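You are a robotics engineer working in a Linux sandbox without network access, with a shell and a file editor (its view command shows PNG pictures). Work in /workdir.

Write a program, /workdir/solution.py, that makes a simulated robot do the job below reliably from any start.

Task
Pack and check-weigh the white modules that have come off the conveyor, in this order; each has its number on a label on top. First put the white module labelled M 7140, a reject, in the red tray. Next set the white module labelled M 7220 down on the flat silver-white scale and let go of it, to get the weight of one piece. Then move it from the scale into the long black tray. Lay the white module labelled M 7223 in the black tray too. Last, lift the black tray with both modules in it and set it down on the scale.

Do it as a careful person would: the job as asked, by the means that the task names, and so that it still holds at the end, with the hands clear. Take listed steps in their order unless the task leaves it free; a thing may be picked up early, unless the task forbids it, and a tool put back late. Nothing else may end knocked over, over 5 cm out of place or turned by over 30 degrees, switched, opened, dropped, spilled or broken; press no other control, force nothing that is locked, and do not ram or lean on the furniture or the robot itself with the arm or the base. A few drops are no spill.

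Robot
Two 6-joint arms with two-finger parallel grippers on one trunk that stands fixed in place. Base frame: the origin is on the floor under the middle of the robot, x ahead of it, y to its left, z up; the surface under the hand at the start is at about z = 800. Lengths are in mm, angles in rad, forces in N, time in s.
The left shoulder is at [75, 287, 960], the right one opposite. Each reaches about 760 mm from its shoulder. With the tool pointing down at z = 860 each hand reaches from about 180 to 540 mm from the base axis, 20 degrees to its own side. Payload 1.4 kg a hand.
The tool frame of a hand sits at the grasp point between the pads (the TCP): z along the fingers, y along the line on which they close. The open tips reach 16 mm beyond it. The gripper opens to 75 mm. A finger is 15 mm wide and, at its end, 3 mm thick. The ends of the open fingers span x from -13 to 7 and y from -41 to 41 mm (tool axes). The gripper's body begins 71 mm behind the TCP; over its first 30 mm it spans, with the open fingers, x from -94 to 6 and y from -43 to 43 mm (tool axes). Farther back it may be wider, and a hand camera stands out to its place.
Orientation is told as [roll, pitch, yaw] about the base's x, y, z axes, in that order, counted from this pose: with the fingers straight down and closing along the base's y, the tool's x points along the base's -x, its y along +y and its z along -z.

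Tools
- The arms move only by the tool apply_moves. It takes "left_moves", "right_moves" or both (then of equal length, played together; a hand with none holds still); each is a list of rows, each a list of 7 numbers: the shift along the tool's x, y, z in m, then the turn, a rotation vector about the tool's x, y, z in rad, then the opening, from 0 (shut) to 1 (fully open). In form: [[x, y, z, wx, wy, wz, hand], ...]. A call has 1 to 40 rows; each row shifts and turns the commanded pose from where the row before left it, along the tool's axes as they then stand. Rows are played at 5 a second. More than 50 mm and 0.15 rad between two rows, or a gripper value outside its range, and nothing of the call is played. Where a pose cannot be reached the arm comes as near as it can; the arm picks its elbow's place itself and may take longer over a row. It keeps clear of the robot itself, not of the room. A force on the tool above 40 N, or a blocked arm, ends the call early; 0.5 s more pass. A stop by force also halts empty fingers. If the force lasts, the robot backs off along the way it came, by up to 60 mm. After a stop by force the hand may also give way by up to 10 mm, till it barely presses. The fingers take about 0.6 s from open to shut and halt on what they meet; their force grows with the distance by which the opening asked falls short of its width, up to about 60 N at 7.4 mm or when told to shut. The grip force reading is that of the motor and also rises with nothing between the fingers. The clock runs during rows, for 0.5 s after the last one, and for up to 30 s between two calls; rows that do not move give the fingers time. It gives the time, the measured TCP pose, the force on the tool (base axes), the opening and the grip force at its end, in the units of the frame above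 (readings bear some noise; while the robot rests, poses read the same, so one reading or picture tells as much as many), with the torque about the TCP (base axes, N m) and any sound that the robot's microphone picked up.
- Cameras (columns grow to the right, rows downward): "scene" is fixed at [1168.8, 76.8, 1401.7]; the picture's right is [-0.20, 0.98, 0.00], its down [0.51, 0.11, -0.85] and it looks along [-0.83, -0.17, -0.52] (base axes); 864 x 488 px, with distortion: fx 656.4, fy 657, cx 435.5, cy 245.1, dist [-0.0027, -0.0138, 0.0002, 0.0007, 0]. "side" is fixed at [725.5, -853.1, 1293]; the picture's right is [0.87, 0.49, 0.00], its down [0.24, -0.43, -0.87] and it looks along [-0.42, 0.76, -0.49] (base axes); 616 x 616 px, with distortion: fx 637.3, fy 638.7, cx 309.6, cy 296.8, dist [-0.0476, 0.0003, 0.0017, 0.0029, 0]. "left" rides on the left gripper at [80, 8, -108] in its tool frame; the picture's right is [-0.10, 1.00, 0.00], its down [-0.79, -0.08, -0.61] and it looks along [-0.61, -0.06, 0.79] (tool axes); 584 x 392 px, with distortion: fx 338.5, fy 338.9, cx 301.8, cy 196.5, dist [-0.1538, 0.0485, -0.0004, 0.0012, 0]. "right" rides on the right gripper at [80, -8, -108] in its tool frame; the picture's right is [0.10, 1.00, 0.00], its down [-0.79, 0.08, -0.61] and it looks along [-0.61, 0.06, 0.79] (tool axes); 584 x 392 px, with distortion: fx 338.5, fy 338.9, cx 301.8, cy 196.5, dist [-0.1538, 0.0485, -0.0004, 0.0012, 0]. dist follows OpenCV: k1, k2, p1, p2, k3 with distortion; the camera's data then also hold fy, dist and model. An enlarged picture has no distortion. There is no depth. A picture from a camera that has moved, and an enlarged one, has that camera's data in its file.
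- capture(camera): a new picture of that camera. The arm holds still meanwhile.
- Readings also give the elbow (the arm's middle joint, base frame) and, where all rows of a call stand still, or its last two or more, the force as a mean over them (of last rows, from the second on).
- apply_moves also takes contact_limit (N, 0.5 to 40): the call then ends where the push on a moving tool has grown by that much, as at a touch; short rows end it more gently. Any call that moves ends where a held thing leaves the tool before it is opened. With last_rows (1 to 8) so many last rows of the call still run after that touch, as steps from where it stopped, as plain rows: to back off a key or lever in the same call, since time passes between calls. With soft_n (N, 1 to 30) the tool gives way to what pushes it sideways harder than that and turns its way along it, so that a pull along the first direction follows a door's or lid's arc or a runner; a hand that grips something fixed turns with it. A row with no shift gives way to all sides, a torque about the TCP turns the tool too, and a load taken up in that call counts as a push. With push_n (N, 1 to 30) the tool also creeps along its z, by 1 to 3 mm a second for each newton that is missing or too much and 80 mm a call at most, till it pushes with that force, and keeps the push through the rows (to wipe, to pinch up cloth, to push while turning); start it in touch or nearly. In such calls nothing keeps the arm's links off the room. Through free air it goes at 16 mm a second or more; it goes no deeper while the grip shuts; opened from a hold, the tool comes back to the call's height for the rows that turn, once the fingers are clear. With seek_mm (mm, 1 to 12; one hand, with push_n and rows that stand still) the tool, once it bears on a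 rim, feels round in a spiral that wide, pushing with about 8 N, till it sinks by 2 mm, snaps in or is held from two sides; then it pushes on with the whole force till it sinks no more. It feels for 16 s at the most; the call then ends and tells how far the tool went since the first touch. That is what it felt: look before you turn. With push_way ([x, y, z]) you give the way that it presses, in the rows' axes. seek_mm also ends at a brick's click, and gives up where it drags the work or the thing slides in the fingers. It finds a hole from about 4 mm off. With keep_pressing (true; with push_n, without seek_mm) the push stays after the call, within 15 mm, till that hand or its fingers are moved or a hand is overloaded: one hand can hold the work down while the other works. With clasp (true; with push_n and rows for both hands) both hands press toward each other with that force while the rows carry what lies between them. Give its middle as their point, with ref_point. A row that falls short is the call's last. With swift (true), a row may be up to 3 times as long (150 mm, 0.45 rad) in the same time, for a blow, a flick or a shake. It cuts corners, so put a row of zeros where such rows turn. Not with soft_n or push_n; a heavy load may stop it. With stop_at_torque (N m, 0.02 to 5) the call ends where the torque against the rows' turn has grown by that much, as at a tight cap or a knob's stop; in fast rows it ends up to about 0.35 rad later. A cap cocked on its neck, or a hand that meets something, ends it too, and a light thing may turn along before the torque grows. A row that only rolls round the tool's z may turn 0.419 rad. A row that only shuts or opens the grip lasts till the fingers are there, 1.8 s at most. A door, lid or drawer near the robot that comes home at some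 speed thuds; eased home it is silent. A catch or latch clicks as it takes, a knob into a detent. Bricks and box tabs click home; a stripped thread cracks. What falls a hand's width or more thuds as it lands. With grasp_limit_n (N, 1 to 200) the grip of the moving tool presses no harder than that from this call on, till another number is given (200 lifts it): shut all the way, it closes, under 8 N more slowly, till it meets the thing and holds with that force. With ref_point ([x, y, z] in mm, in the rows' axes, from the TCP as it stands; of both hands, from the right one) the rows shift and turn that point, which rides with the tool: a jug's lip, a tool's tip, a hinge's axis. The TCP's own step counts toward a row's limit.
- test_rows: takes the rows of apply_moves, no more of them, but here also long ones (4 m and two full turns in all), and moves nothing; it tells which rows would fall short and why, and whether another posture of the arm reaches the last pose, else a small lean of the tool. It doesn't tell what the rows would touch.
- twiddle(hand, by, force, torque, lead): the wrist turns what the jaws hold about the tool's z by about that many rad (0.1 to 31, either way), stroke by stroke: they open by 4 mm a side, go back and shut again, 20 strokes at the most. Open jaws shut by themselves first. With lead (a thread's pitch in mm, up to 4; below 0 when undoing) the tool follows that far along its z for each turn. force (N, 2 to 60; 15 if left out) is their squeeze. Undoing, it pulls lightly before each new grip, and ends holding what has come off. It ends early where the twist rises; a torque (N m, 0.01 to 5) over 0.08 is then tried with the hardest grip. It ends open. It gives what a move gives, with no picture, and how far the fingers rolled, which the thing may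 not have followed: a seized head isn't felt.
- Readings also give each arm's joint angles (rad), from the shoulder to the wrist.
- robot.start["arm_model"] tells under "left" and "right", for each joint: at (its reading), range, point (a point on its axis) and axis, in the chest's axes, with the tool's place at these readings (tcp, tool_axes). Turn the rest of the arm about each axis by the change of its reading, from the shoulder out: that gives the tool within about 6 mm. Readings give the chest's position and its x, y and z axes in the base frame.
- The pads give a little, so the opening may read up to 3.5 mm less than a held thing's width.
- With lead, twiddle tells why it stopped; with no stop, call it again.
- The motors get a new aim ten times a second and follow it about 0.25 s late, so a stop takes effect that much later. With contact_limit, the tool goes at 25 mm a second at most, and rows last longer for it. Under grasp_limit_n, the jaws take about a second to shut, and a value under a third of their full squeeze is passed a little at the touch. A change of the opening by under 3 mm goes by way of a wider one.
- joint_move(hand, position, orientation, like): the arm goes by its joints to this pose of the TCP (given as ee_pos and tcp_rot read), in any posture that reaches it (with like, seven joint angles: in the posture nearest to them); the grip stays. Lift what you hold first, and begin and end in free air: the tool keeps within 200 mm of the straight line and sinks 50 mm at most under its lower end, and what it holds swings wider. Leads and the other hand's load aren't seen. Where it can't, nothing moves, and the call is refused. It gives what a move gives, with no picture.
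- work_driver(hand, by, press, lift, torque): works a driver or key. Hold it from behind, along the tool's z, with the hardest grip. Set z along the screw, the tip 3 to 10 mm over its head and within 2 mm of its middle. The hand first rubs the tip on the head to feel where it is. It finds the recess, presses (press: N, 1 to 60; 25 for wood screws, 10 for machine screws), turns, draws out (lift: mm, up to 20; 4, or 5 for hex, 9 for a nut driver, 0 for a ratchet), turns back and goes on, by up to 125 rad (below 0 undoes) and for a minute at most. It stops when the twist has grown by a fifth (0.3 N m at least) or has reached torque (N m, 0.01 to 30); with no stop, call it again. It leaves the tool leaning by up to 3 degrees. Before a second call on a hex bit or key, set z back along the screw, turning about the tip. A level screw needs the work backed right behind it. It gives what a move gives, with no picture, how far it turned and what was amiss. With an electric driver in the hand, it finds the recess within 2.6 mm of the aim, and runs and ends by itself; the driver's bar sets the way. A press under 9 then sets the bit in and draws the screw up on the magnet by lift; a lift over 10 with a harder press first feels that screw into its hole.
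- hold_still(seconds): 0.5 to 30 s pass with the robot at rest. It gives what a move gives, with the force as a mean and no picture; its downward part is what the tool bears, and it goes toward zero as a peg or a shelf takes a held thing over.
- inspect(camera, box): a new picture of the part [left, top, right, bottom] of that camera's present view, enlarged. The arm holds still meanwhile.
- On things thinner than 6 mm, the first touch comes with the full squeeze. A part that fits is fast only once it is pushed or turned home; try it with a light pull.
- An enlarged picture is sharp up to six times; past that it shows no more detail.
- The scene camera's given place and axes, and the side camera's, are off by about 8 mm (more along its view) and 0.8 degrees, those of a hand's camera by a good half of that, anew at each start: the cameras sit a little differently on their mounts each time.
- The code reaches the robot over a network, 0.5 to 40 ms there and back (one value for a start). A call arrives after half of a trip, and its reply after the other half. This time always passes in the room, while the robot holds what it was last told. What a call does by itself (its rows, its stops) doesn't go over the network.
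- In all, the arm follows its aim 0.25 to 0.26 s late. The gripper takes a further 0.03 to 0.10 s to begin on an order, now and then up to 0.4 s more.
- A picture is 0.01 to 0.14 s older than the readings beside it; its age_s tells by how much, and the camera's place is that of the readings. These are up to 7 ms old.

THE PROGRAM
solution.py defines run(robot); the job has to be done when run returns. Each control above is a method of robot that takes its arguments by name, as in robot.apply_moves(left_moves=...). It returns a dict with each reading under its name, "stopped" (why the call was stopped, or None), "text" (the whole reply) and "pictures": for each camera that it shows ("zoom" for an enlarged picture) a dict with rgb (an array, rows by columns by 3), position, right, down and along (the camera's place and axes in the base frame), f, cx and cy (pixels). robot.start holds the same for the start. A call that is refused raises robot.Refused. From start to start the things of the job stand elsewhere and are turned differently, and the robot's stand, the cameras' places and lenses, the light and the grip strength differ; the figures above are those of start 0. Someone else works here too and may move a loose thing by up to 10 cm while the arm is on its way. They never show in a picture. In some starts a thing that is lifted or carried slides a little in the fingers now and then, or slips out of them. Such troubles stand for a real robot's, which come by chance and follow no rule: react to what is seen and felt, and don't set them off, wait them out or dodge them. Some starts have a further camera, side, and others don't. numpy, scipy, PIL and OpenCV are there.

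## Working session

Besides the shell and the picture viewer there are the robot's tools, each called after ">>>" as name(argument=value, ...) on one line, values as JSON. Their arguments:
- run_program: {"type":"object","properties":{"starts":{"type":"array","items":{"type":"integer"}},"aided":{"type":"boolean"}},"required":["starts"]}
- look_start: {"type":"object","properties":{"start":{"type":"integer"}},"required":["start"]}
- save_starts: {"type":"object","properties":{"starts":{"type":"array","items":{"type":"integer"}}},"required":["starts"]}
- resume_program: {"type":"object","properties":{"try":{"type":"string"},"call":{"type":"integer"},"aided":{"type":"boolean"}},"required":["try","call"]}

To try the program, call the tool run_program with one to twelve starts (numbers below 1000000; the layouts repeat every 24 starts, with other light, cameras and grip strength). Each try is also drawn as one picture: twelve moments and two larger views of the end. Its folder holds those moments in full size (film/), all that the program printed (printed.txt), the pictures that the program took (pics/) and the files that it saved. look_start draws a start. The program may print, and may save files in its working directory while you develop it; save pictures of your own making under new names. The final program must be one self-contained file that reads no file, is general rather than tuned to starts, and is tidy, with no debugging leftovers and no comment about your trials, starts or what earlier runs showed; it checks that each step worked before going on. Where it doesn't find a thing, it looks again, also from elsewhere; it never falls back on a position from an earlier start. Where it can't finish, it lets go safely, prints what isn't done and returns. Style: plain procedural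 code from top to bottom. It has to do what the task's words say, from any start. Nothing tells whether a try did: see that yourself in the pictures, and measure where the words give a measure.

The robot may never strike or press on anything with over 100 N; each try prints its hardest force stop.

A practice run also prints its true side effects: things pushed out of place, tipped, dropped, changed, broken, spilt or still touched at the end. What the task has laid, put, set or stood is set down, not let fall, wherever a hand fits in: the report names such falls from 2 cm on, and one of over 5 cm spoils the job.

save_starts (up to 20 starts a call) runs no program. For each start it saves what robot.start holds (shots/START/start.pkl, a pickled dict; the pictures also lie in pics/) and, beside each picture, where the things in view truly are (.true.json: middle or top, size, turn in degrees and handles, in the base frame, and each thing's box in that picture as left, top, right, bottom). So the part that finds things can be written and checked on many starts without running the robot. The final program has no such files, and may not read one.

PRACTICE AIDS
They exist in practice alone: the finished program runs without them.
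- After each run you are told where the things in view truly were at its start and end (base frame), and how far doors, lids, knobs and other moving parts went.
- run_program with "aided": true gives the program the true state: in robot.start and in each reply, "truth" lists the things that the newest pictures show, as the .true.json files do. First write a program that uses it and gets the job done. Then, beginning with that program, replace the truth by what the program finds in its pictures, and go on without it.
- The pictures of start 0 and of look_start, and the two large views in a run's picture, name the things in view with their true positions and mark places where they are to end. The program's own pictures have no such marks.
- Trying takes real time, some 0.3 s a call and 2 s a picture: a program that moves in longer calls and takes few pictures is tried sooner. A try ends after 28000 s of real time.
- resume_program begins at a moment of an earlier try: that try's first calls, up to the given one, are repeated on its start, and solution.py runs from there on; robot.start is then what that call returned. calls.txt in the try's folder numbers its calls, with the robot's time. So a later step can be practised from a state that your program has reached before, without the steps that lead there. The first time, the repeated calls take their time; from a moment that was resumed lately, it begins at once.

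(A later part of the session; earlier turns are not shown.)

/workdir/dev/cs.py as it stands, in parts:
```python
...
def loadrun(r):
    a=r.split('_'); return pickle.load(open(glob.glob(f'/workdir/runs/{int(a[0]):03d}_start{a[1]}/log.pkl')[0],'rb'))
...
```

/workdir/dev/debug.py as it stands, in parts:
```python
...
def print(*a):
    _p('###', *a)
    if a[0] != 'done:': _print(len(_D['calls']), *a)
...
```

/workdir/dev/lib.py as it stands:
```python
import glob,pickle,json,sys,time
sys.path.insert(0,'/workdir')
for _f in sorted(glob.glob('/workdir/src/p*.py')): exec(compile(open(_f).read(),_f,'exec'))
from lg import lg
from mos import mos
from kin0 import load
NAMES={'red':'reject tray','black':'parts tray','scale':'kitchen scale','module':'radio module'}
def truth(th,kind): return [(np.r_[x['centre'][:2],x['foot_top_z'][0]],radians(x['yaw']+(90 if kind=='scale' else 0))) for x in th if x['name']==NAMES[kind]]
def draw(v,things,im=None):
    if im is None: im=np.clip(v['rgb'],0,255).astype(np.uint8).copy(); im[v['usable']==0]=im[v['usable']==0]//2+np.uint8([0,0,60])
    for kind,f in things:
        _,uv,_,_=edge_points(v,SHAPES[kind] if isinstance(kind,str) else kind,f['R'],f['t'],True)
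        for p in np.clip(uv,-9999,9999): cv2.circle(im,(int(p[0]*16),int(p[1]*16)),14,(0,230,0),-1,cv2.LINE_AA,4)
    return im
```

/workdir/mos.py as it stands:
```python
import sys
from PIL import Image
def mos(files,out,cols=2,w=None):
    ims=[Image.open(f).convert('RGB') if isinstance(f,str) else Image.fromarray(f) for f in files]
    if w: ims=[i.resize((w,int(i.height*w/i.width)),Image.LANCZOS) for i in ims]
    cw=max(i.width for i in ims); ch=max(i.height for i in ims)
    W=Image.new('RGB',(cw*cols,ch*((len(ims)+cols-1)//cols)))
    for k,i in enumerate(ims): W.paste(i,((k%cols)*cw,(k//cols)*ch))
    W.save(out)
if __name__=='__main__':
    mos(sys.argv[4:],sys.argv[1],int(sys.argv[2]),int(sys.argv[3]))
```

```bash
cd /workdir; cat src/p5_plan.py src/p6_job.py
```

```text
# ---------------------------------------------------------------- choosing a hand and a grasp

def berths(job, label, name):
    """The poses, in its own frame, that a tray or the scale has for a module, each with a cost."""
    height, middle = FLOORS[name][:2]
    if name == "red":
        return [((np.array([0, 0, height]), turn(k * pi / 2)), 0) for k in range(4)]
    if name == "scale":
        return [((np.array([middle, 0, height]), turn(k * pi)), 0) for k in range(2)]
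    # The modules lie across the black tray, near its ends, with room for a finger between them.
    taken = [local[0][0] for other, local in job.packed.items() if other != label]
    if taken:
        slots = [(np.clip(taken[0] - np.copysign(apart, taken[0]), -95, 95), cost) for apart, cost in ((150, 0), (130, 25))]
    else:
        side = np.copysign(1, relative(job.things[name], job.things[label])[0][0])
        slots = [(75 * side, 0), (55 * side, 15), (-75 * side, 60)]
    return [((np.array([x, 0, height]), turn(k * pi / 2)), cost) for x, cost in slots for k in (1, -1)]


def plan_move(job, module, place, goals):
    """The hand, the grasp (in the module's frame) and the goal (in place) that strain least, or None."""
    options = []
    for hand, flip, (berth, cost) in product(HANDS, (0, pi), goals):
        shoulder, ends = job.arms[hand]["points"][0], (module, combine(place, berth))
        rolls = [abs(wrap(yaw_of(R) + flip - atan2(*(t - shoulder)[1::-1]))) for t, R in ends]
        cost += 8 * rolls[0] + 14 * rolls[1] + max(norm(t - shoulder) for t, _ in ends) / 20
        for lean, back, spare in product(range(-10, 46, 5), (0, 16, 30), (0, 15)):
            strain = max(lean, -2 * lean) + 0.1 * max(0, lean - 25) ** 2 + 0.02 * back ** 2 - 2 * spare
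            grasp = turn(flip) @ [-back, 0, 22], tool_rot(0, -radians(lean), flip)
            if max(rolls) < 2.1:
                options.append((cost + strain, hand, grasp, berth, spare))
    for _, hand, grasp, berth, spare in sorted(options, key=lambda option: option[0]):
        put, take = combine(combine(place, berth), grasp), combine(module, grasp)
        if (can_reach(job, hand, put, take, raised(put, 50), raised(take, 50), spare=spare)
                and can_reach(job, hand, backed(take, 90), backed(put, 90))):
            return hand, grasp, berth
    return None


def is_free(job, name, frame, gap):
    """Whether a thing could stand there on the table, clear of its edge and of the other things."""
    def footprint(other, where, margin):
        size = 2.0 * (np.array(SHAPES[kind_of(other)]["half"]) + margin)
        return tuple(where[0][:2]), tuple(size), np.degrees(yaw_of(where[1]))

    others = [other for other in job.things if other != name and not (name == "black" and other in job.packed)]
    return body(name, frame)[:, 0].min() > job.front and not any(cv2.rotatedRectangleIntersection(
        footprint(name, frame, gap), footprint(other, job.things[other], 0))[0] for other in others)


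def plan_halfway(job, label, name):
    """A move to a free place in the row of modules from where the module can go on to its goal, or None."""
    place = job.things[name]
    stops = [(np.array([job.front + x, y, TABLE]), turn(atan2(place[0][1] - y, 300)))
             for x in (70, 110) for y in np.arange(*job.row, 30)]
    for stop in sorted(stops, key=lambda stop: norm(stop[0] - (place[0] + job.things[label][0]) / 2)):
        if is_free(job, label, stop, 20) and plan_move(job, stop, place, berths(job, label, name)):
            plan = plan_move(job, job.things[label], stop, [((np.zeros(3), turn(k * pi)), 0) for k in (0, 1)])
            if plan:
                return plan, stop
    raise Setback(f"no hand can take {title(label)} to {title(name)}")


def gap_in_tray(job):
    """The place along the black tray that is between the modules and near the middle of the load."""
    return float(np.clip(0.8 * np.mean([local[0][0] for local in job.packed.values()]), -40, 40))


def plan_carry(job, tray, most):
    """The hand, the pinch on the near rim (in the tray's frame) and the tray's goal (in the scale's), or None."""
    side = np.copysign(1, invert(tray)[0][1])
    berth = np.array([FLOORS["scale"][1], 0, FLOORS["scale"][0]]), turn(side * pi / 2)
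    for lean, hand, flip in product([10, 0] + list(range(15, most + 1, 5)), HANDS, (0, pi)):
        # The fingers point a little into the tray, which makes up for its sag.
        pinch = (np.array([gap_in_tray(job), side * 64.5, 22]),
                 rot([-side * radians(7), 0, 0]) @ tool_rot(0, -radians(lean), flip))
        take, put = combine(tray, pinch), combine(combine(job.things["scale"], berth), pinch)
        if can_reach(job, hand, take, put, raised(take, 55), raised(put, 35), backed(take, 90), backed(put, 70)):
            return hand, pinch, berth
    return None


# ---------------------------------------------------------------- holding and letting go

def holds(job):
    return job.load is not None and job.reading[job.hand + "_grip_width"] > 1.5


def take_hold(job, name, least, most):
    """Shut the fingers on a thing of this width, and keep where it was taken and how it sits in them."""
    width = set_fingers(job, job.hand, 0)
    if not least < width < most:
        raise Setback(f"the fingers did not shut on {title(name)}")
    tool = pose(job, job.hand)
    job.load = SimpleNamespace(name=name, origin=tool, seat=relative(tool, job.things[name]))


def let_go(job):
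    """Open the hand and draw it back along its fingers."""
    hand, opening = job.hand, 1.0
    if job.load:
        p, R = combine(pose(job, hand), job.load.seat)
        p[2] = min(p[2], TABLE + 18)
        remember(job, job.load.name, (p, turn(yaw_of(R))))
        opening = 0.4 if job.load.name == "black" else 1.0
    job.load = None
    set_fingers(job, hand, opening)
    start = pose(job, hand)
    go(job, hand, backed(start, 40), backed(start, 90), pace=14)


def recover(job):
    """After a setback: set down what is still held where it came from, and clear the hand."""
    try:
        play(job, job.hand, [np.zeros(6)] * 3)
        if holds(job):
            origin = job.load.origin
            if norm(pose(job, job.hand)[0] - origin[0]) > 15:
                p, R = pose(job, job.hand)
                height = max(p[2], origin[0][2] + 48)
                go(job, job.hand, (np.r_[p[:2], height], R), (np.r_[origin[0][:2], height], origin[1]), pace=15)
                arrive(job, job.hand, raised(origin, 30), pace=15)
            touch_down(job, job.hand, origin, 25)
    except Setback as setback:
        print("while setting down:", setback)
    for _ in range(2):
        try:
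            if job.load is None and job.opening[job.hand] > 0 and pose(job, job.hand)[0][2] < TABLE + 70:
                go(job, job.hand, backed(pose(job, job.hand), 80), pace=14)
            elif job.load or job.opening[job.hand] == 0:
                let_go(job)
            return
        except Setback as setback:
            print("while clearing the hand:", setback)


# ---------------------------------------------------------------- moving a module

def pick_module(job, hand, label, grasp):
    """Line the open hand up over the module, following it till it lies still, and take it."""
    take_turn(job, hand)
    job.opening[hand] = 1.0
    travel(job, hand, backed(combine(job.things[label], grasp), 90))
    for look in range(12):
        before = job.things[label]
        found = sight_module(job, take_view(job, hand), label)
        if found is None:
            lose(job, label)
        take = combine(note(job, hand, label, found), grasp)
        if not can_reach(job, hand, take, backed(take, 40)):
            raise Setback(f"{title(label)} needs another grasp")
        off, askew = relative(take, pose(job, hand))
        askew, slack = norm(rotvec(askew)), 1 + look / 8
        still = look > 0 and norm(job.things[label][0] - before[0]) < 5 * slack
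        if still and off[2] > -55 and abs(off[0]) < 4 * slack and abs(off[1]) < 1.8 * slack and askew < 0.03 * slack:
            break
        go(job, hand, backed(take, 40 if norm(off[:2]) < 20 and askew < 0.2 else 90), pace=20)
    else:
        raise Setback(f"could not line up with {title(label)}")
    go(job, hand, take, pace=9)
    if relative(take, pose(job, hand))[0][2] < -4:
        go(job, hand, take, pace=9)
    if relative(take, pose(job, hand))[0][2] < -8:
        raise Setback(f"the fingers did not get round {title(label)}")
    take_hold(job, label, 56, 66)


def view_with_load(job):
    """A view from the hand that carries. It shows how a module sits in the fingers; the load is masked."""
    if not holds(job):
        raise Setback(f"{title(job.load.name)} slipped out of the fingers")
    tool, view = pose(job, job.hand), take_view(job, job.hand)
    t, R = combine(tool, job.load.seat)
    if job.load.name != "black":
        swings = [rot(angle * tool[1][:, 1]) for angle in (0, -0.15, 0.15, -0.35, 0.35)]
        starts = [(S @ R, tool[0] + S @ (t - tool[0]) - sunk * UP) for S in swings for sunk in (0, 8)]
        found = settle(view, "module", starts, [10, 4, 10, 0.04, 0.2, 0.04])[0]
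        if found["rating"] > 0.3:
            t, R = found["t"], found["R"]
            job.load.seat = relative(tool, (t, R))
    hide(view, body(job.load.name, (t, R)), 8)
    return view


def tool_for(job, goal, planned):
    """The pose of the hand that puts its module at goal, as level as the arm can hold it there."""
    seat = job.load.seat
    level = goal[1] @ seat[1].T
    choices = [planned @ rot(share * rotvec(planned.T @ level)) for share in (1, 0.5, 0)]
    for R in choices + [planned @ rot([0, -more, 0]) for more in (0.07, 0.14)]:
        tool = goal[0] - R @ seat[0], R
        tool = raised(tool, goal[0][2] + 1 - body(job.load.name, combine(tool, seat))[:, 2].min())
        if R[2, 2] < -0.64 and can_reach(job, job.hand, tool, raised(tool, 40)):
            return tool
    raise Setback(f"{title(job.load.name)} needs another grasp")


def lay_module(job, name, berth, grasp, level):
    """Carry the held module low over the table to a tray or the scale and set it down there."""
    hand = job.hand
    over = 48 - FLOORS[name][0]
    near, blind = False, 0
    for _ in range(8):
        goal = combine(job.things[name], berth)
        put = tool_for(job, goal, goal[1] @ grasp[1])
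        job.level[hand] = level
        hover = raised(put, over)
        if not near:
            back = vantage(job, hand, hover, name)[0] - hover[0]
            hover = hover[0] + back * min(1, 60 / max(norm(back), 1)), hover[1]
        arrive(job, hand, hover, within=4 if near else 7, pace=16)
        before = job.things[name]
        spread = [3, 3, 2, 0.01, 0.01, 0.03] if near else [25, 25, 3, 0.012, 0.012, 0.2]
        found = sight_place(job, view_with_load(job), name, spread, 0 if near else 120)
        blind = blind + 1 if found is None else 0
        if blind == 2:
            raise Setback(f"{title(name)} is not in sight")
        moved = 0 if blind else norm(note(job, hand, name, found, False)[0] - before[0])
        if near and not blind and moved < 8:
            goal = combine(job.things[name], berth)
            put = tool_for(job, goal, goal[1] @ grasp[1])
            arrive(job, hand, raised(put, over - 10), within=4, pace=12)
            if norm((pose(job, hand)[0] - put[0])[:2]) > 8:
                break
            if touch_down(job, hand, put, 22) < 10:
                return let_go(job)
            go(job, hand, raised(pose(job, hand), 35), pace=12)
        near = not near and moved < 25
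    raise Setback(f"could not set the module down in {title(name)}")


def is_laid(job, label, name):
    """Whether the module under the hand is seen to lie flat in a tray or on the scale."""
    hand = job.hand
    job.packed.pop(label, None)
    view = take_view(job, hand)
    found = sight_module(job, view, label)
    if found is None:
        lose(job, label)
    module = note(job, hand, label, found, False)
    found = sight_place(job, view, name, [10, 10, 6, 0.03, 0.03, 0.1], 20)
    if found is None or found["rating"] < 0.4:
        examine(job, name, hand)
    else:
        note(job, hand, name, found, False)
    laid = lies_on(module, job.things[name], name)
    if laid and name == "black":
        job.packed[label] = relative(job.things[name], module)
    return laid


def lift_module(job, label):
    on_scale = lies_on(job.things[label], job.things["scale"], "scale")
    arrive(job, job.hand, raised(pose(job, job.hand), 32 if on_scale else 48), within=8, pace=12)
    view_with_load(job)


def move_module(job, label, name):
    job.packed.pop(label, None)
    plan, measured_by = None, None
    for _ in range(3):
        plan = plan_move(job, job.things[label], job.things[name], berths(job, label, name))
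        if measured_by is not None and (plan is None or plan[0] == measured_by):
            break
        hand, grasp, berth = plan or (None, None, None)
        examine(job, name, hand, plan and combine(combine(job.things[name], berth), grasp))
        measured_by, level = job.hand, job.level[job.hand]
    if plan is None:
        (hand, grasp, berth), stop = plan_halfway(job, label, name)
        pick_module(job, hand, label, grasp)
        lift_module(job, label)
        put = combine(combine(stop, berth), grasp)
        arrive(job, hand, raised(put, 55), pace=16)
        touch_down(job, hand, raised(put, 10), 30)
        let_go(job)
        raise Setback(f"{title(label)} has to change hands")
    hand, grasp, berth = plan
    pick_module(job, hand, label, grasp)
    lift_module(job, label)
    lay_module(job, name, berth, grasp, level)
    if not is_laid(job, label, name):
        raise Setback(f"{title(label)} does not lie flat in its place")


# ---------------------------------------------------------------- moving the black tray

def pull_tray(job):
    """Hook the shut fingers behind the near wall of the tray and draw it nearer, as far as there is room."""
    tray, way = job.things["black"], np.array([-1.0, 0, 0])
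    distance = 0
    while distance < 150 and is_free(job, "black", (tray[0] + (distance + 15) * way, tray[1]), 6):
        distance += 15
        if plan_carry(job, (tray[0] + (distance - 20) * way, tray[1]), 20):
            break
    spot_in_tray = combine(tray, (np.array([gap_in_tray(job), np.copysign(25, invert(tray)[0][1]), 26]), DOWN))[0]
    for lean, hand in product(range(10, 41, 5), HANDS):
        hook = spot_in_tray, tool_rot(0, -radians(lean), wrap(yaw_of(tray[1]) + pi / 2, pi))
        end = hook[0] + (distance + 25) * way, hook[1]
        if distance and can_reach(job, hand, hook, end, raised(hook, 45)):
            examine(job, "black", hand, hook)
            if job.hand != hand or norm(job.things["black"][0] - tray[0]) > 40:
                raise Setback("the black tray has moved")
            hook, end = (combine(job.things["black"], relative(tray, tool)) for tool in (hook, end))
            job.opening[hand] = 0
            arrive(job, hand, raised(hook, 45))
            if touch_down(job, hand, hook, 20) > 12:
                raise Setback("the fingers did not get into the black tray")
            height = pose(job, hand)[0][2] + 4
            go(job, hand, (np.r_[end[0][:2], height], end[1]), pace=10)
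            go(job, hand, (pose(job, hand)[0] - 8 * way, end[1]), raised(end, 70), pace=14)
            remember(job, "black", (job.things["black"][0] + distance * way, tray[1]))
            job.opening[hand] = 1.0
            return


def pinch_tray(job, hand, pinch):
    """Take the tray by its near rim, one finger inside and one outside."""
    take_turn(job, hand)
    job.opening[hand] = 0.55
    travel(job, hand, backed(combine(job.things["black"], pinch), 90))
    for look in range(6):
        before = job.things["black"]
        spread = [3, 12, 8, 0.04, 0.04, 0.07] if look == 0 else [2, 6, 4, 0.015, 0.015, 0.03]
        found = sight_place(job, take_view(job, hand), "black", spread, 0 if look else 30)
        if found is None or norm(found["t"] - before[0]) > 45:
            raise Setback("the black tray has moved")
        take = combine(note(job, hand, "black", found), pinch)
        off = relative(take, pose(job, hand))[0]
        if look > 0 and norm(job.things["black"][0] - before[0]) < 8 and norm(off[:2]) < 7:
            break
        arrive(job, hand, backed(take, 45), pace=20)
    else:
        raise Setback("could not line up with the black tray")
    go(job, hand, raised(take, 14), pace=12)
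    if touch_down(job, hand, take, 20) > 12:
        raise Setback("the fingers did not get over the rim of the black tray")
    take_hold(job, "black", 1.5, 10)


def carry_tray(job, berth, pinch):
    """Lift the tray, bring it in toward the robot, then over the scale, and set it down on the pan."""
    hand, start = job.hand, pose(job, job.hand)
    lift = max(25, TABLE + 75 - start[0][2]) if lies_on(job.things["black"], job.things["scale"], "scale") else 52
    arrive(job, hand, raised(start, lift), within=8, pace=8)
    view_with_load(job)
    put = combine(combine(job.things["scale"], berth), pinch)
    shift = put[0] - start[0]
    bend = start[0] + [min(shift[0], 0.3 * shift[0]), 0.3 * shift[1], lift]
    go(job, hand, (bend, start[1] @ rot(0.6 * rotvec(start[1].T @ put[1]))), pace=14)
    for _ in range(4):
        arrive(job, hand, raised(put, 36), within=6, pace=14)
        before = job.things["scale"]
        found = sight_place(job, view_with_load(job), "scale", [15, 15, 8, 0.04, 0.04, 0.1], 120)
        moved = 0 if found is None else norm((found["t"] - before[0])[:2])
        if found is not None:
            note(job, hand, "scale", found, False)
        goal = combine(job.things["scale"], berth)
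        put = combine((goal[0], turn(yaw_of(goal[1]))), pinch)
        if moved < 25:
            break
    arrive(job, hand, raised(put, 30), within=6, pace=10)
    touch_down(job, hand, put, 30)
    let_go(job)


def check_load(job):
    """See from close by that both modules are in the black tray, and put back one that is not."""
    for label in (SAMPLE, SECOND):
        plan = plan_move(job, job.things[label], job.things["black"], berths(job, label, "black"))
        if plan:
            take_turn(job, plan[0])
            travel(job, plan[0], backed(combine(job.things[label], plan[1]), 100))
        if not (plan and is_laid(job, label, "black")):
            move_module(job, label, "black")


def weigh_tray(job):
    if job.disturbed:
        examine(job, "black", job.hand)
        check_load(job)
    examine(job, "scale")
    carrier = job.hand
    examine(job, "black", carrier)
    if plan_carry(job, job.things["black"], 25) is None:
        pull_tray(job)
        examine(job, "black", carrier)
    plan = plan_carry(job, job.things["black"], 35)
    if plan is None:
        raise Setback("no hand reaches the rim of the black tray")
    hand, pinch, berth = plan
    pinch_tray(job, hand, pinch)
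    job.disturbed = True
    carry_tray(job, berth, pinch)
    examine(job, "black", hand)
    x, y, _ = relative(combine(job.things["scale"], berth), job.things["black"])[0]
    if abs(x) > 40 or abs(y) > 25:
        raise Setback("the black tray does not stand on the pan")
    check_load(job)


# ---------------------------------------------------------------- the job

def survey(job):
    for hand in HANDS:
        park(job, hand)
    find(job, [REJECT, SAMPLE, SECOND, "red", "black", "scale"])
    places = np.array([job.things[label][0] for label in (REJECT, SAMPLE, SECOND)])
    job.row = places[:, 1].min(), places[:, 1].max()
    job.front = min(body(name, job.things[name])[:, 0].min() for name in job.things) + 15


def weigh_module(job):
    move_module(job, SAMPLE, "scale")
    job.reading = job.robot.hold_still(seconds=2)


def attempt(job, step):
    for _ in range(7):
        try:
            step(job)
            return True
        except (Setback, job.robot.Refused) as setback:
            print("setback:", setback)
            recover(job)
    return False


def run(robot):
    start = robot.start
    job = SimpleNamespace(
        robot=robot, reading=start, hand="left", load=None, disturbed=False,
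        things={}, packed={}, searches={},
        arms={hand: arm_model(start, hand) for hand in HANDS},
        mounts={hand: camera_mount(start, hand) for hand in HANDS},
        level={hand: np.eye(3) for hand in HANDS}, opening={hand: 1.0 for hand in HANDS})
    steps = [("find the modules, the trays and the scale", survey),
             (f"put M {REJECT} in the red tray", lambda job: move_module(job, REJECT, "red")),
             (f"weigh M {SAMPLE}", weigh_module),
             (f"lay M {SAMPLE} in the black tray", lambda job: move_module(job, SAMPLE, "black")),
             (f"lay M {SECOND} in the black tray", lambda job: move_module(job, SECOND, "black")),
             ("set the black tray on the scale", weigh_tray)]
    while steps and attempt(job, steps[0][1]):
        print("done:", steps.pop(0)[0])
    attempt(job, lambda job: park(job, job.hand))
    for words, _ in steps:
        print("NOT done:", words)
```

```bash
cd /workdir/dev; cat debug.py; cat tr.sh sm.py vw.py cs.py bp.py ed.py; ls ../runs
```

```text
# ======== practice-only tracing
import pickle as _pk, traceback as _tb, time as _tm
_D = dict(calls=[], truth={}, job=None, n=0, views=[])
_NM = {'reject tray': 'red', 'parts tray': 'black', 'kitchen scale': 'scale', 'radio module': 'module'}
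def _r(x, n=0): return np.round(np.asarray(x, float), n).tolist() if n else np.round(np.asarray(x, float)).astype(int).tolist()
def _p(*a): _D['trace'].append(f"[{len(_D['calls'])} t={_D['job'].reading['t'] if _D['job'] else 0:.0f}] " + ' '.join(map(str, a)))
_print = print
def print(*a):
    _p('###', *a)
    if a[0] != 'done:': _print(len(_D['calls']), *a)
def _case(fn, v, *a): _D['cases'].append((len(_D['calls']), fn, dict(v, rgb=cv2.imencode('.png', v['rgb'].astype(np.uint8))[1], usable=cv2.imencode('.png', v['usable'].astype(np.uint8))[1]), a))
class _Rob:
    def __init__(s, r): s.r = r; s.start = r.start; s.Refused = r.Refused
    def __getattr__(s, n):
        def f(**k):
            r = getattr(s.r, n)(**k)
            q = {a: b for a, b in r.items() if a != 'text'}
            if q.get('pictures'): q['pictures'] = {c: dict(v, rgb=cv2.imencode('.png', v['rgb'])[1].tobytes()) for c, v in q['pictures'].items()}
            _D['calls'].append((n, k, q))
            if r.get('truth'): _D['truth'] = r['truth']
            return r
        return f
def _true(name, t):
    c = [x for x in _D['truth'] if _NM.get(x['name']) == kind_of(name)]
    if not c: return ''
    x = min(c, key=lambda x: norm(np.array(x['centre']) - t)); return f"err {_r(t - np.r_[x['centre'][:2], x['foot_top_z'][0]])}"
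def _wrap(name, after=None, before=None):
    g = globals()[name]
    def f(*a, **k):
        if before: before(*a, **k)
        r = g(*a, **k)
        if after: after(r, *a, **k)
        return r
    globals()[name] = f
def _show(view, kind, f, tag):
    im = np.clip(view['rgb'], 0, 255).astype(np.uint8); im[view['usable'] == 0] //= 2
    if f:
        for p in np.clip(edge_points(view, SHAPES[kind], f['R'], f['t'], True)[1], -9999, 9999): cv2.circle(im, (int(p[0] * 16), int(p[1] * 16)), 16, (0, 230, 0), -1, cv2.LINE_AA, 4)
    cv2.putText(im, f"{len(_D['calls'])} {tag}", (5, 22), 0, .7, (255, 255, 0), 2)
    _D['views'].append((len(_D['calls']), kind, f['rating'] if f else 0, cv2.imencode('.jpg', im[..., ::-1])[1].tobytes()))
def _q(f): return f"r{f['rating']:.2f} s{f['score']:.2f} v{f['seen']:.2f} tilt {_r(np.degrees(rotvec(f['R'] @ turn(-yaw_of(f['R']))))[:2], 1)}" if f else 'NONE'
_wrap('sight_module', lambda r, job, v, l: (_case('module', v, l, job.things[l], r), _show(v, 'module', r, l), _p('module', l, _q(r))))
_wrap('sight_place', lambda r, job, v, kind, *a: (_case('place', v, kind, SimpleNamespace(things=dict(job.things), load=job.load and SimpleNamespace(name=job.load.name)), a, r), _show(v, kind, r, kind), _p('place', kind, _q(r), 'shift', r and _r(r['t'] - job.things[kind][0]))))
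_wrap('remember', lambda r, job, n, fr: _p('   ->', n, _r(r[0]), round(np.degrees(yaw_of(r[1]))), _true(n, r[0])))
_wrap('spot', lambda r, job, c, names: _p('spot', c, sorted(r)))
_wrap('touch_down', lambda r, job, h, g, b: _p('touch', round(r, 1), 'xy', _r((pose(job, h)[0] - g[0])[:2]), 'F', job.reading[h + '_contact_force']))
_wrap('take_hold', lambda r, job, n, *a: _p('hold', n, job.reading[job.hand + '_grip_width'], 'tool in thing', _r(invert(job.load.seat)[0], 1)))
_wrap('view_with_load', lambda r, job: _p('seat', _r(invert(job.load.seat)[0], 1), 'lean', round(np.degrees(tilt_of(job.load.seat[1] @ DOWN)), 1), 'w', job.reading[job.hand + '_grip_width'], 'z', job.reading[job.hand + '_ee_pos'][2]))
_wrap('pick_module', before=lambda job, h, l, g: _p('PICK', l, h, 'lean', round(np.degrees(tilt_of(g[1] @ DOWN))), _r(g[0])))
_wrap('pinch_tray', before=lambda job, h, g: _p('PINCH', h, 'lean', round(np.degrees(tilt_of(g[1] @ DOWN))), _r(g[0])))
_wrap('pull_tray', before=lambda job: _p('PULL'))
_wrap('survey', before=lambda job: _D.update(job=job))
_run = run
def run(robot):
    _D.update(calls=[], views=[], cases=[], trace=[], job=None, truth={})
    try: _run(_Rob(robot))
    except Exception: print(_tb.format_exc())
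    finally:
        _pk.dump(dict(start=dict(robot.start), calls=_D['calls'], views=_D['views'], cases=_D['cases']), open('log.pkl', 'wb')); open('trace.txt', 'w').write('\n'.join(_D['trace']) + '\n'); print('END t', _D['job'].reading['t'], 'cpu', round(_tm.process_time()))
# tr.sh RUN_START from to
f=$(printf "/workdir/runs/%03d_start%s/trace.txt" ${1%_*} ${1#*_}); awk -v a=$2 -v b=$3 '{n=substr($1,2)+0; if(n>=a&&n<=b) print}' $f | sed 's/ t=[0-9]*//' | cut -c1-120
import sys,re,glob
for d in sorted(glob.glob(f'/workdir/runs/{int(sys.argv[1]):03d}_start*'),key=lambda d:int(d.split('start')[-1])):
    L=open(d+'/trace.txt').read().splitlines(); o=[]
    for l in L:
        n=l[1:l.index(' ')] if l[:1]=='[' else ''; b=l[l.find(']')+2:]
        if b.startswith('PICK'): w=b.split(); o.append(f'{w[1]}{w[2][0].upper()}{w[4]}')
        elif b.startswith('PINCH'): w=b.split(); o.append(f'PINCH{w[1][0].upper()}{w[3]}')
        elif b.startswith('PULL'): o.append('PULL')
        elif b.startswith('touch'):
            m=re.match(r'touch (\S+) xy \[(.*?), (.*?)\]',b); h,x,y=map(float,m.groups())
            if abs(h)>8 or max(abs(x),abs(y))>5: o.append(f'<{n}:touch {h:.0f} {x:.0f},{y:.0f}>')
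        elif 'NONE' in b: o.append(f'<{n}:{b.split()[1]} NONE>')
        elif b.startswith('place') and float(b.split()[2][1:])<.38: o.append(f'<{n}:{b.split()[1]} {b.split()[2]}>')
        elif b.startswith('### setback'): o.append(f'<{n}:SETBACK>')
        elif b.startswith('spot') and b.split()[1] in('left','right'): o.append(f'<{n}:spot>')
    print(d.split('start')[-1],' '.join(o))
import pickle,glob,sys,cv2,numpy as np
sys.path.insert(0,'/workdir')
from mos import mos
a=sys.argv[1].split('_'); D=pickle.load(open(glob.glob(f'/workdir/runs/{int(a[0]):03d}_start{a[1]}/log.pkl')[0],'rb'))
sel=sys.argv[4:]; ims=[cv2.imdecode(np.frombuffer(j,np.uint8),1)[...,::-1] for n,k,r,j in D['views'] if str(n) in sel or k in sel or f'{n}{k[0]}' in sel]
for s in sel:
    if s[0]=='p': ims+=[cv2.imdecode(np.frombuffer(v['rgb'],np.uint8),1) for v in D['calls'][int(s[1:])-1][2]['pictures'].values()]
mos(ims,'/workdir/pics/a.png',int(sys.argv[2]),int(sys.argv[3]))
from lib import *
def loadrun(r):
    a=r.split('_'); return pickle.load(open(glob.glob(f'/workdir/runs/{int(a[0]):03d}_start{a[1]}/log.pkl')[0],'rb'))
def dec(v): return dict(v,rgb=cv2.imdecode(v['rgb'],1).astype(np.float32),usable=cv2.imdecode(v['usable'],0).astype(np.float32))
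def tilt(R): return np.degrees(rotvec(R@turn(-yaw_of(R))))[:2].round(1)
def case(r,n,kind=None):
    D=loadrun(r) if isinstance(r,str) else r
    for c in D['cases']:
        if c[0]==n and (kind is None or c[1]==kind): return dec(c[2]),c[3]
def q(f): return f"r{f['rating']:.2f} s{f['score']:.2f} v{f['seen']:.2f} t {f['t'].round()} yaw {np.degrees(yaw_of(f['R'])):.0f} tilt {tilt(f['R'])}" if f else 'NONE'
from cs import *
from multiprocessing import Pool
cv2.setNumThreads(1)
kinds=sys.argv[1].split(',')
def work(r):
  D=loadrun(r); out=[]
  for n,k,v,a in D['cases']:
    if k!='place' or a[0] not in kinds or (r=='9_4' and n>114): continue
    v=dec(v); kind,job,args=a[:3]; res=a[-1]
    if isinstance(job,tuple):
        if a[3]!=130: continue
        job,args=SimpleNamespace(things={kind:job},load=SimpleNamespace(name='black')),([25,25,15,.08,.08,.2],130,True)
    fr,reach=job.things[kind],args[1]
    th=[c[2]['truth'] for c in D['calls'][:n] if c[2].get('truth') and truth(c[2]['truth'],kind)]
    T=truth(th[-1],kind)[0] if th else (fr[0],0)
    f=sight_place(job,v,kind,*args)
    dy=f and np.degrees(wrap(yaw_of(f['R'])-T[1],pi/2 if kind=='red' else SHAPES[kind]['period']))
    im=None; line=''
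    if f is None or res is None or f['rating']<.33 or norm(f['t']-res['t'])>8 or norm(f['t']-T[0])>45 or abs(dy)>12:
        line=' '.join(map(str,(r,n,kind,reach,q(f),f and f"err {(f['t']-T[0]).round()} {dy:.0f}",'| was',res and f"r{res['rating']:.2f} {(res['t']-T[0]).round()}")))
        im=draw(v,[(kind,f)] if f else []); cv2.putText(im,f'{r} {n}',(5,20),0,.7,(255,255,0),2)
    out.append((f['rating'] if f else 0,line,im,reach==130))
  return out
if __name__=='__main__':
    O=[o for out in Pool(2).map(work,sys.argv[2:],1) for o in out]
    for o in O:
        if o[1]: print(o[1])
    print(len(O),'cases; ratings afresh',np.percentile([o[0] for o in O if o[3]],[0,5,25,50]).round(2),'other',np.percentile([o[0] for o in O if not o[3]],[0,5,25,50]).round(2))
    ims=[o[2][:340] for o in O if o[1]]
    if ims: mos(ims[:15],f'../pics/{kinds[0]}.png',3,560)
def sub(f,*pairs):
    f='/workdir/src/'+f if not f.startswith('/') else f
    s=open(f).read()
    for a,b in zip(pairs[::2],pairs[1::2]):
        assert s.count(a)==1,(f,a,s.count(a)); s=s.replace(a,b)
    open(f,'w').write(s)
003_start0
004_start22
005_start22
006_start11
006_start20
006_start7
007_start0
008_start1
008_start2
008_start3
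008_start4
008_start5
008_start6
009_start10
009_start11
009_start2
009_start4
009_start5
009_start7
009_start8
009_start9
010_start2
011_start2
012_start10
012_start13
012_start14
012_start16
012_start19
012_start21
012_start23
012_start4
```

```bash
cd /workdir/dev; python3 sm.py 12; sh tr.sh 12_13 1 12; sh tr.sh 12_13 44 125; python3 vw.py 12_13 3 520 52 55 58 70 75 80
```

```text
4 7140R35 <41:touch -8 6,2> 7220L15 7220L25 7223L35 <142:7223 NONE> <147:SETBACK> 7223L35 <173:black r0.31> <186:touch 4 8,-2> PINCHL12 <232:touch 3 7,5>
10 7140R0 7220L0 7220L30 7223L45 <153:black r0.31> PINCHL21 <176:black r0.34> <196:scale r0.30> <203:touch 2 6,1>
13 7140R0 <44:touch -8 1,0> <58:SETBACK> <62:scale r0.37> <65:scale r0.36> 7220L0 <90:scale r0.36> <104:touch -26 0,1> <108:scale r0.35> <111:scale NONE> <114:SETBACK> 7220L5 7220L45 <182:black r0.28> <190:touch 2 6,-3> 7223R30 <239:touch -2 8,1> PULL PINCHL21 <300:scale r0.37> <308:touch 4 7,0>
14 7140R15 <46:touch -8 3,-1> 7220L15 7220L30 7223R45 <151:black r0.30> <157:black r0.36> <168:touch -1 8,3> <172:black r0.36> PINCHL21
16 7140R15 7220L5 <72:scale r0.27> <76:scale r0.29> <82:touch 9 -1,-1> <90:black NONE> <93:SETBACK> 7220L40 <137:touch -5 9,-4> <141:black r0.37> 7223R25 <155:7223 NONE> <160:SETBACK> 7223R25 <181:black r0.28> PULL <220:touch -10 1,1> PINCHL17 <261:touch -4 10,-1>
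19 7140R15 7220L20 7220L45 <106:black r0.28> <119:touch -6 6,-3> <123:black r0.32> 7223R15 <147:black r0.33> <150:black r0.29> PINCHR26 <197:scale NONE> <201:touch 10 1,3> <207:black NONE> <211:SETBACK> <216:black NONE> <219:SETBACK> <223:black NONE> <232:spot> <232:SETBACK> PINCHL12 <283:touch -2 6,0>
21 7140R25 <50:touch -9 6,1> 7220L15 7220L30 7223L40 <164:black r0.27> PINCHL12 <216:touch 4 7,4>
23 7140R10 <42:touch -8 3,0> 7220L5 7220L35 <120:touch 1 6,-3> 7223R25 <145:black r0.28> <148:black r0.31> <161:black r0.31> PINCHL26 <175:black r0.29> <181:black r0.35> <204:touch 5 9,1>
[4]    -> black [617, -48, 800] 81 err [-17, 42, 0]
[5]    -> 7220 [410, 78, 800] 156 err [-18, 36, 0]
[6]    -> 7140 [403, -230, 800] 163 err [-15, 23, 0]
[7]    -> 7223 [440, -87, 800] 95 err [-16, 28, 0]
[8]    -> red [439, -393, 800] -156 err [-14, 19, 0]
[9]    -> scale [434, 258, 800] 91 err [-46, 28, 0]
[9] spot scene ['7140', '7220', '7223', 'black', 'red', 'scale']
[9] ### done: find the modules, the trays and the scale
[12] place red r0.79 s0.82 v0.87 tilt [-0.0, 1.4] shift [9, -17, 9]
[12]    -> red [452, -411, 810] -156 err [-1, 1, 10]
[12] PICK 7140 right lean 0 [0, 0, 22]
[44] touch -8.3 xy [1, 0] F [-0.8, -0.9, 1.7]
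[44]    -> 7140 [452, -413, 803] -156 err [1, 1, -1]
[48] module 7140 r0.84 s0.84 v1.00 tilt [0.5, -1.2]
[48]    -> 7140 [453, -411, 804] -156 err [2, 2, 0]
[48] place red r0.74 s0.88 v0.57 tilt [0.3, -0.7] shift [1, 1, 2]
[48]    -> red [452, -412, 809] -156 err [-1, 0, 9]
[48] ### done: put M 7140 in the red tray
[52] place scale r0.43 s0.72 v0.38 tilt [0.5, -1.1] shift [11, -73, -22]
[52]    -> scale [442, 183, 779] 84 err [-38, -47, -21]
[55] place scale r0.38 s0.59 v0.48 tilt [-1.8, -1.5] shift [50, 11, 40]
[55]    -> scale [488, 198, 815] 85 err [8, -32, 15]
[58] place scale r0.44 s0.77 v0.33 tilt [0.9, 0.6] shift [-14, 19, 43]
[58]    -> scale [476, 216, 859] 85 err [-4, -14, 59]
[58] ### setback: no hand can take module M 7220 to the scale
[62] place scale r0.37 s0.56 v0.56 tilt [-1.2, -1.5] shift [-27, -36, -11]
[62]    -> scale [446, 182, 846] 85 err [-34, -48, 46]
[65] place scale r0.36 s0.59 v0.48 tilt [-0.4, 0.0] shift [-5, -11, -2]
[65]    -> scale [441, 172, 845] 85 err [-39, -58, 45]
[65] PICK 7220 left lean 0 [0, 0, 22]
[69] module 7220 r0.82 s0.84 v0.94 tilt [0.2, 1.1]
[69]    -> 7220 [424, 32, 797] 151 err [-4, -10, -3]
[72] module 7220 r0.80 s0.80 v1.00 tilt [-1.3, 1.3]
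[72]    -> 7220 [428, 35, 799] 150 err [0, -7, -1]
[75] module 7220 r0.83 s0.83 v1.00 tilt [-0.2, -0.1]
[75]    -> 7220 [430, 37, 798] 151 err [2, -5, -2]
[78] module 7220 r0.83 s0.83 v1.00 tilt [-0.1, 0.0]
[78]    -> 7220 [430, 37, 798] 151 err [2, -5, -2]
[80] hold 7220 61.5 tool in thing [-1.2, -0.3, 23.7]
[84] seat [-0.9, -0.1, 23.7] lean 0.2 w 61.5 z 866.2
[87] seat [0.5, 0.4, 28.5] lean 11.4 w 61.4 z 918.2
[87] place scale r0.40 s0.76 v0.25 tilt [0.1, -0.0] shift [32, 33, 2]
[87]    -> scale [473, 205, 847] 85 err [-7, -25, 47]
[90] seat [0.6, 0.4, 28.3] lean 11.5 w 61.4 z 930.0
[90] place scale r0.36 s0.76 v0.26 tilt [0.4, -0.0] shift [0, 3, 5]
[90]    -> scale [473, 208, 852] 85 err [-7, -22, 52]
[93] seat [0.6, 0.6, 28.9] lean 11.3 w 61.4 z 929.0
[93] place scale r0.38 s0.81 v0.25 tilt [0.3, -0.1] shift [2, 0, 0]
[93]    -> scale [475, 208, 852] 85 err [-5, -22, 52]
[104] touch -25.6 xy [0, 1] F [-0.8, -0.1, 0.5]
[104]    -> 7220 [477, 227, 818] 85 err [3, -9, -23]
[108] module 7220 r0.64 s0.64 v1.00 tilt [0.1, 1.6]
[108]    -> 7220 [473, 229, 814] 90 err [-3, -7, -4]
[108] place scale r0.35 s0.59 v0.37 tilt [-0.0, 0.1] shift [0, -11, 6]
[111] place scale NONE shift None
[114]    -> scale [462, 276, 800] 0 err [-18, 46, 0]
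[114] spot scene ['scale']
[114] ### setback: the scale was not where it had been
[118] place scale r0.65 s0.72 v0.70 tilt [0.4, 1.1] shift [15, -56, -6]
[118]    -> scale [479, 219, 796] -5 err [-1, -11, -4]
[121] place scale r0.64 s0.74 v0.60 tilt [-0.3, -0.1] shift [3, -1, 0]
[121]    -> scale [482, 219, 796] -5 err [2, -11, -4]
[121] PICK 7220 left lean 5 [0, 0, 22]
[124] module 7220 r0.70 s0.70 v1.00 tilt [-2.6, -0.3]
[124]    -> 7220 [479, 233, 812] 90 err [3, -3, -6]
```

```bash
cd /workdir/dev; python3 vw.py 12_13 3 600 p1 p9 52 55 118 121; python3 - <<'E'
from cs import *
D=loadrun('12_13')
for i,c in enumerate(D['calls'][:10]): print(i+1,c[0],c[1] if c[0]!='apply_moves' else '')
E
```

```text
1 apply_moves 
2 apply_moves 
3 capture {'camera': 'scene'}
4 inspect {'camera': 'scene', 'box': [493, 196, 709, 380]}
5 inspect {'camera': 'scene', 'box': [496, 173, 584, 248]}
6 inspect {'camera': 'scene', 'box': [390, 241, 495, 330]}
7 inspect {'camera': 'scene', 'box': [457, 213, 555, 296]}
8 inspect {'camera': 'scene', 'box': [312, 280, 482, 424]}
9 inspect {'camera': 'scene', 'box': [531, 115, 682, 244]}
10 apply_moves 
```

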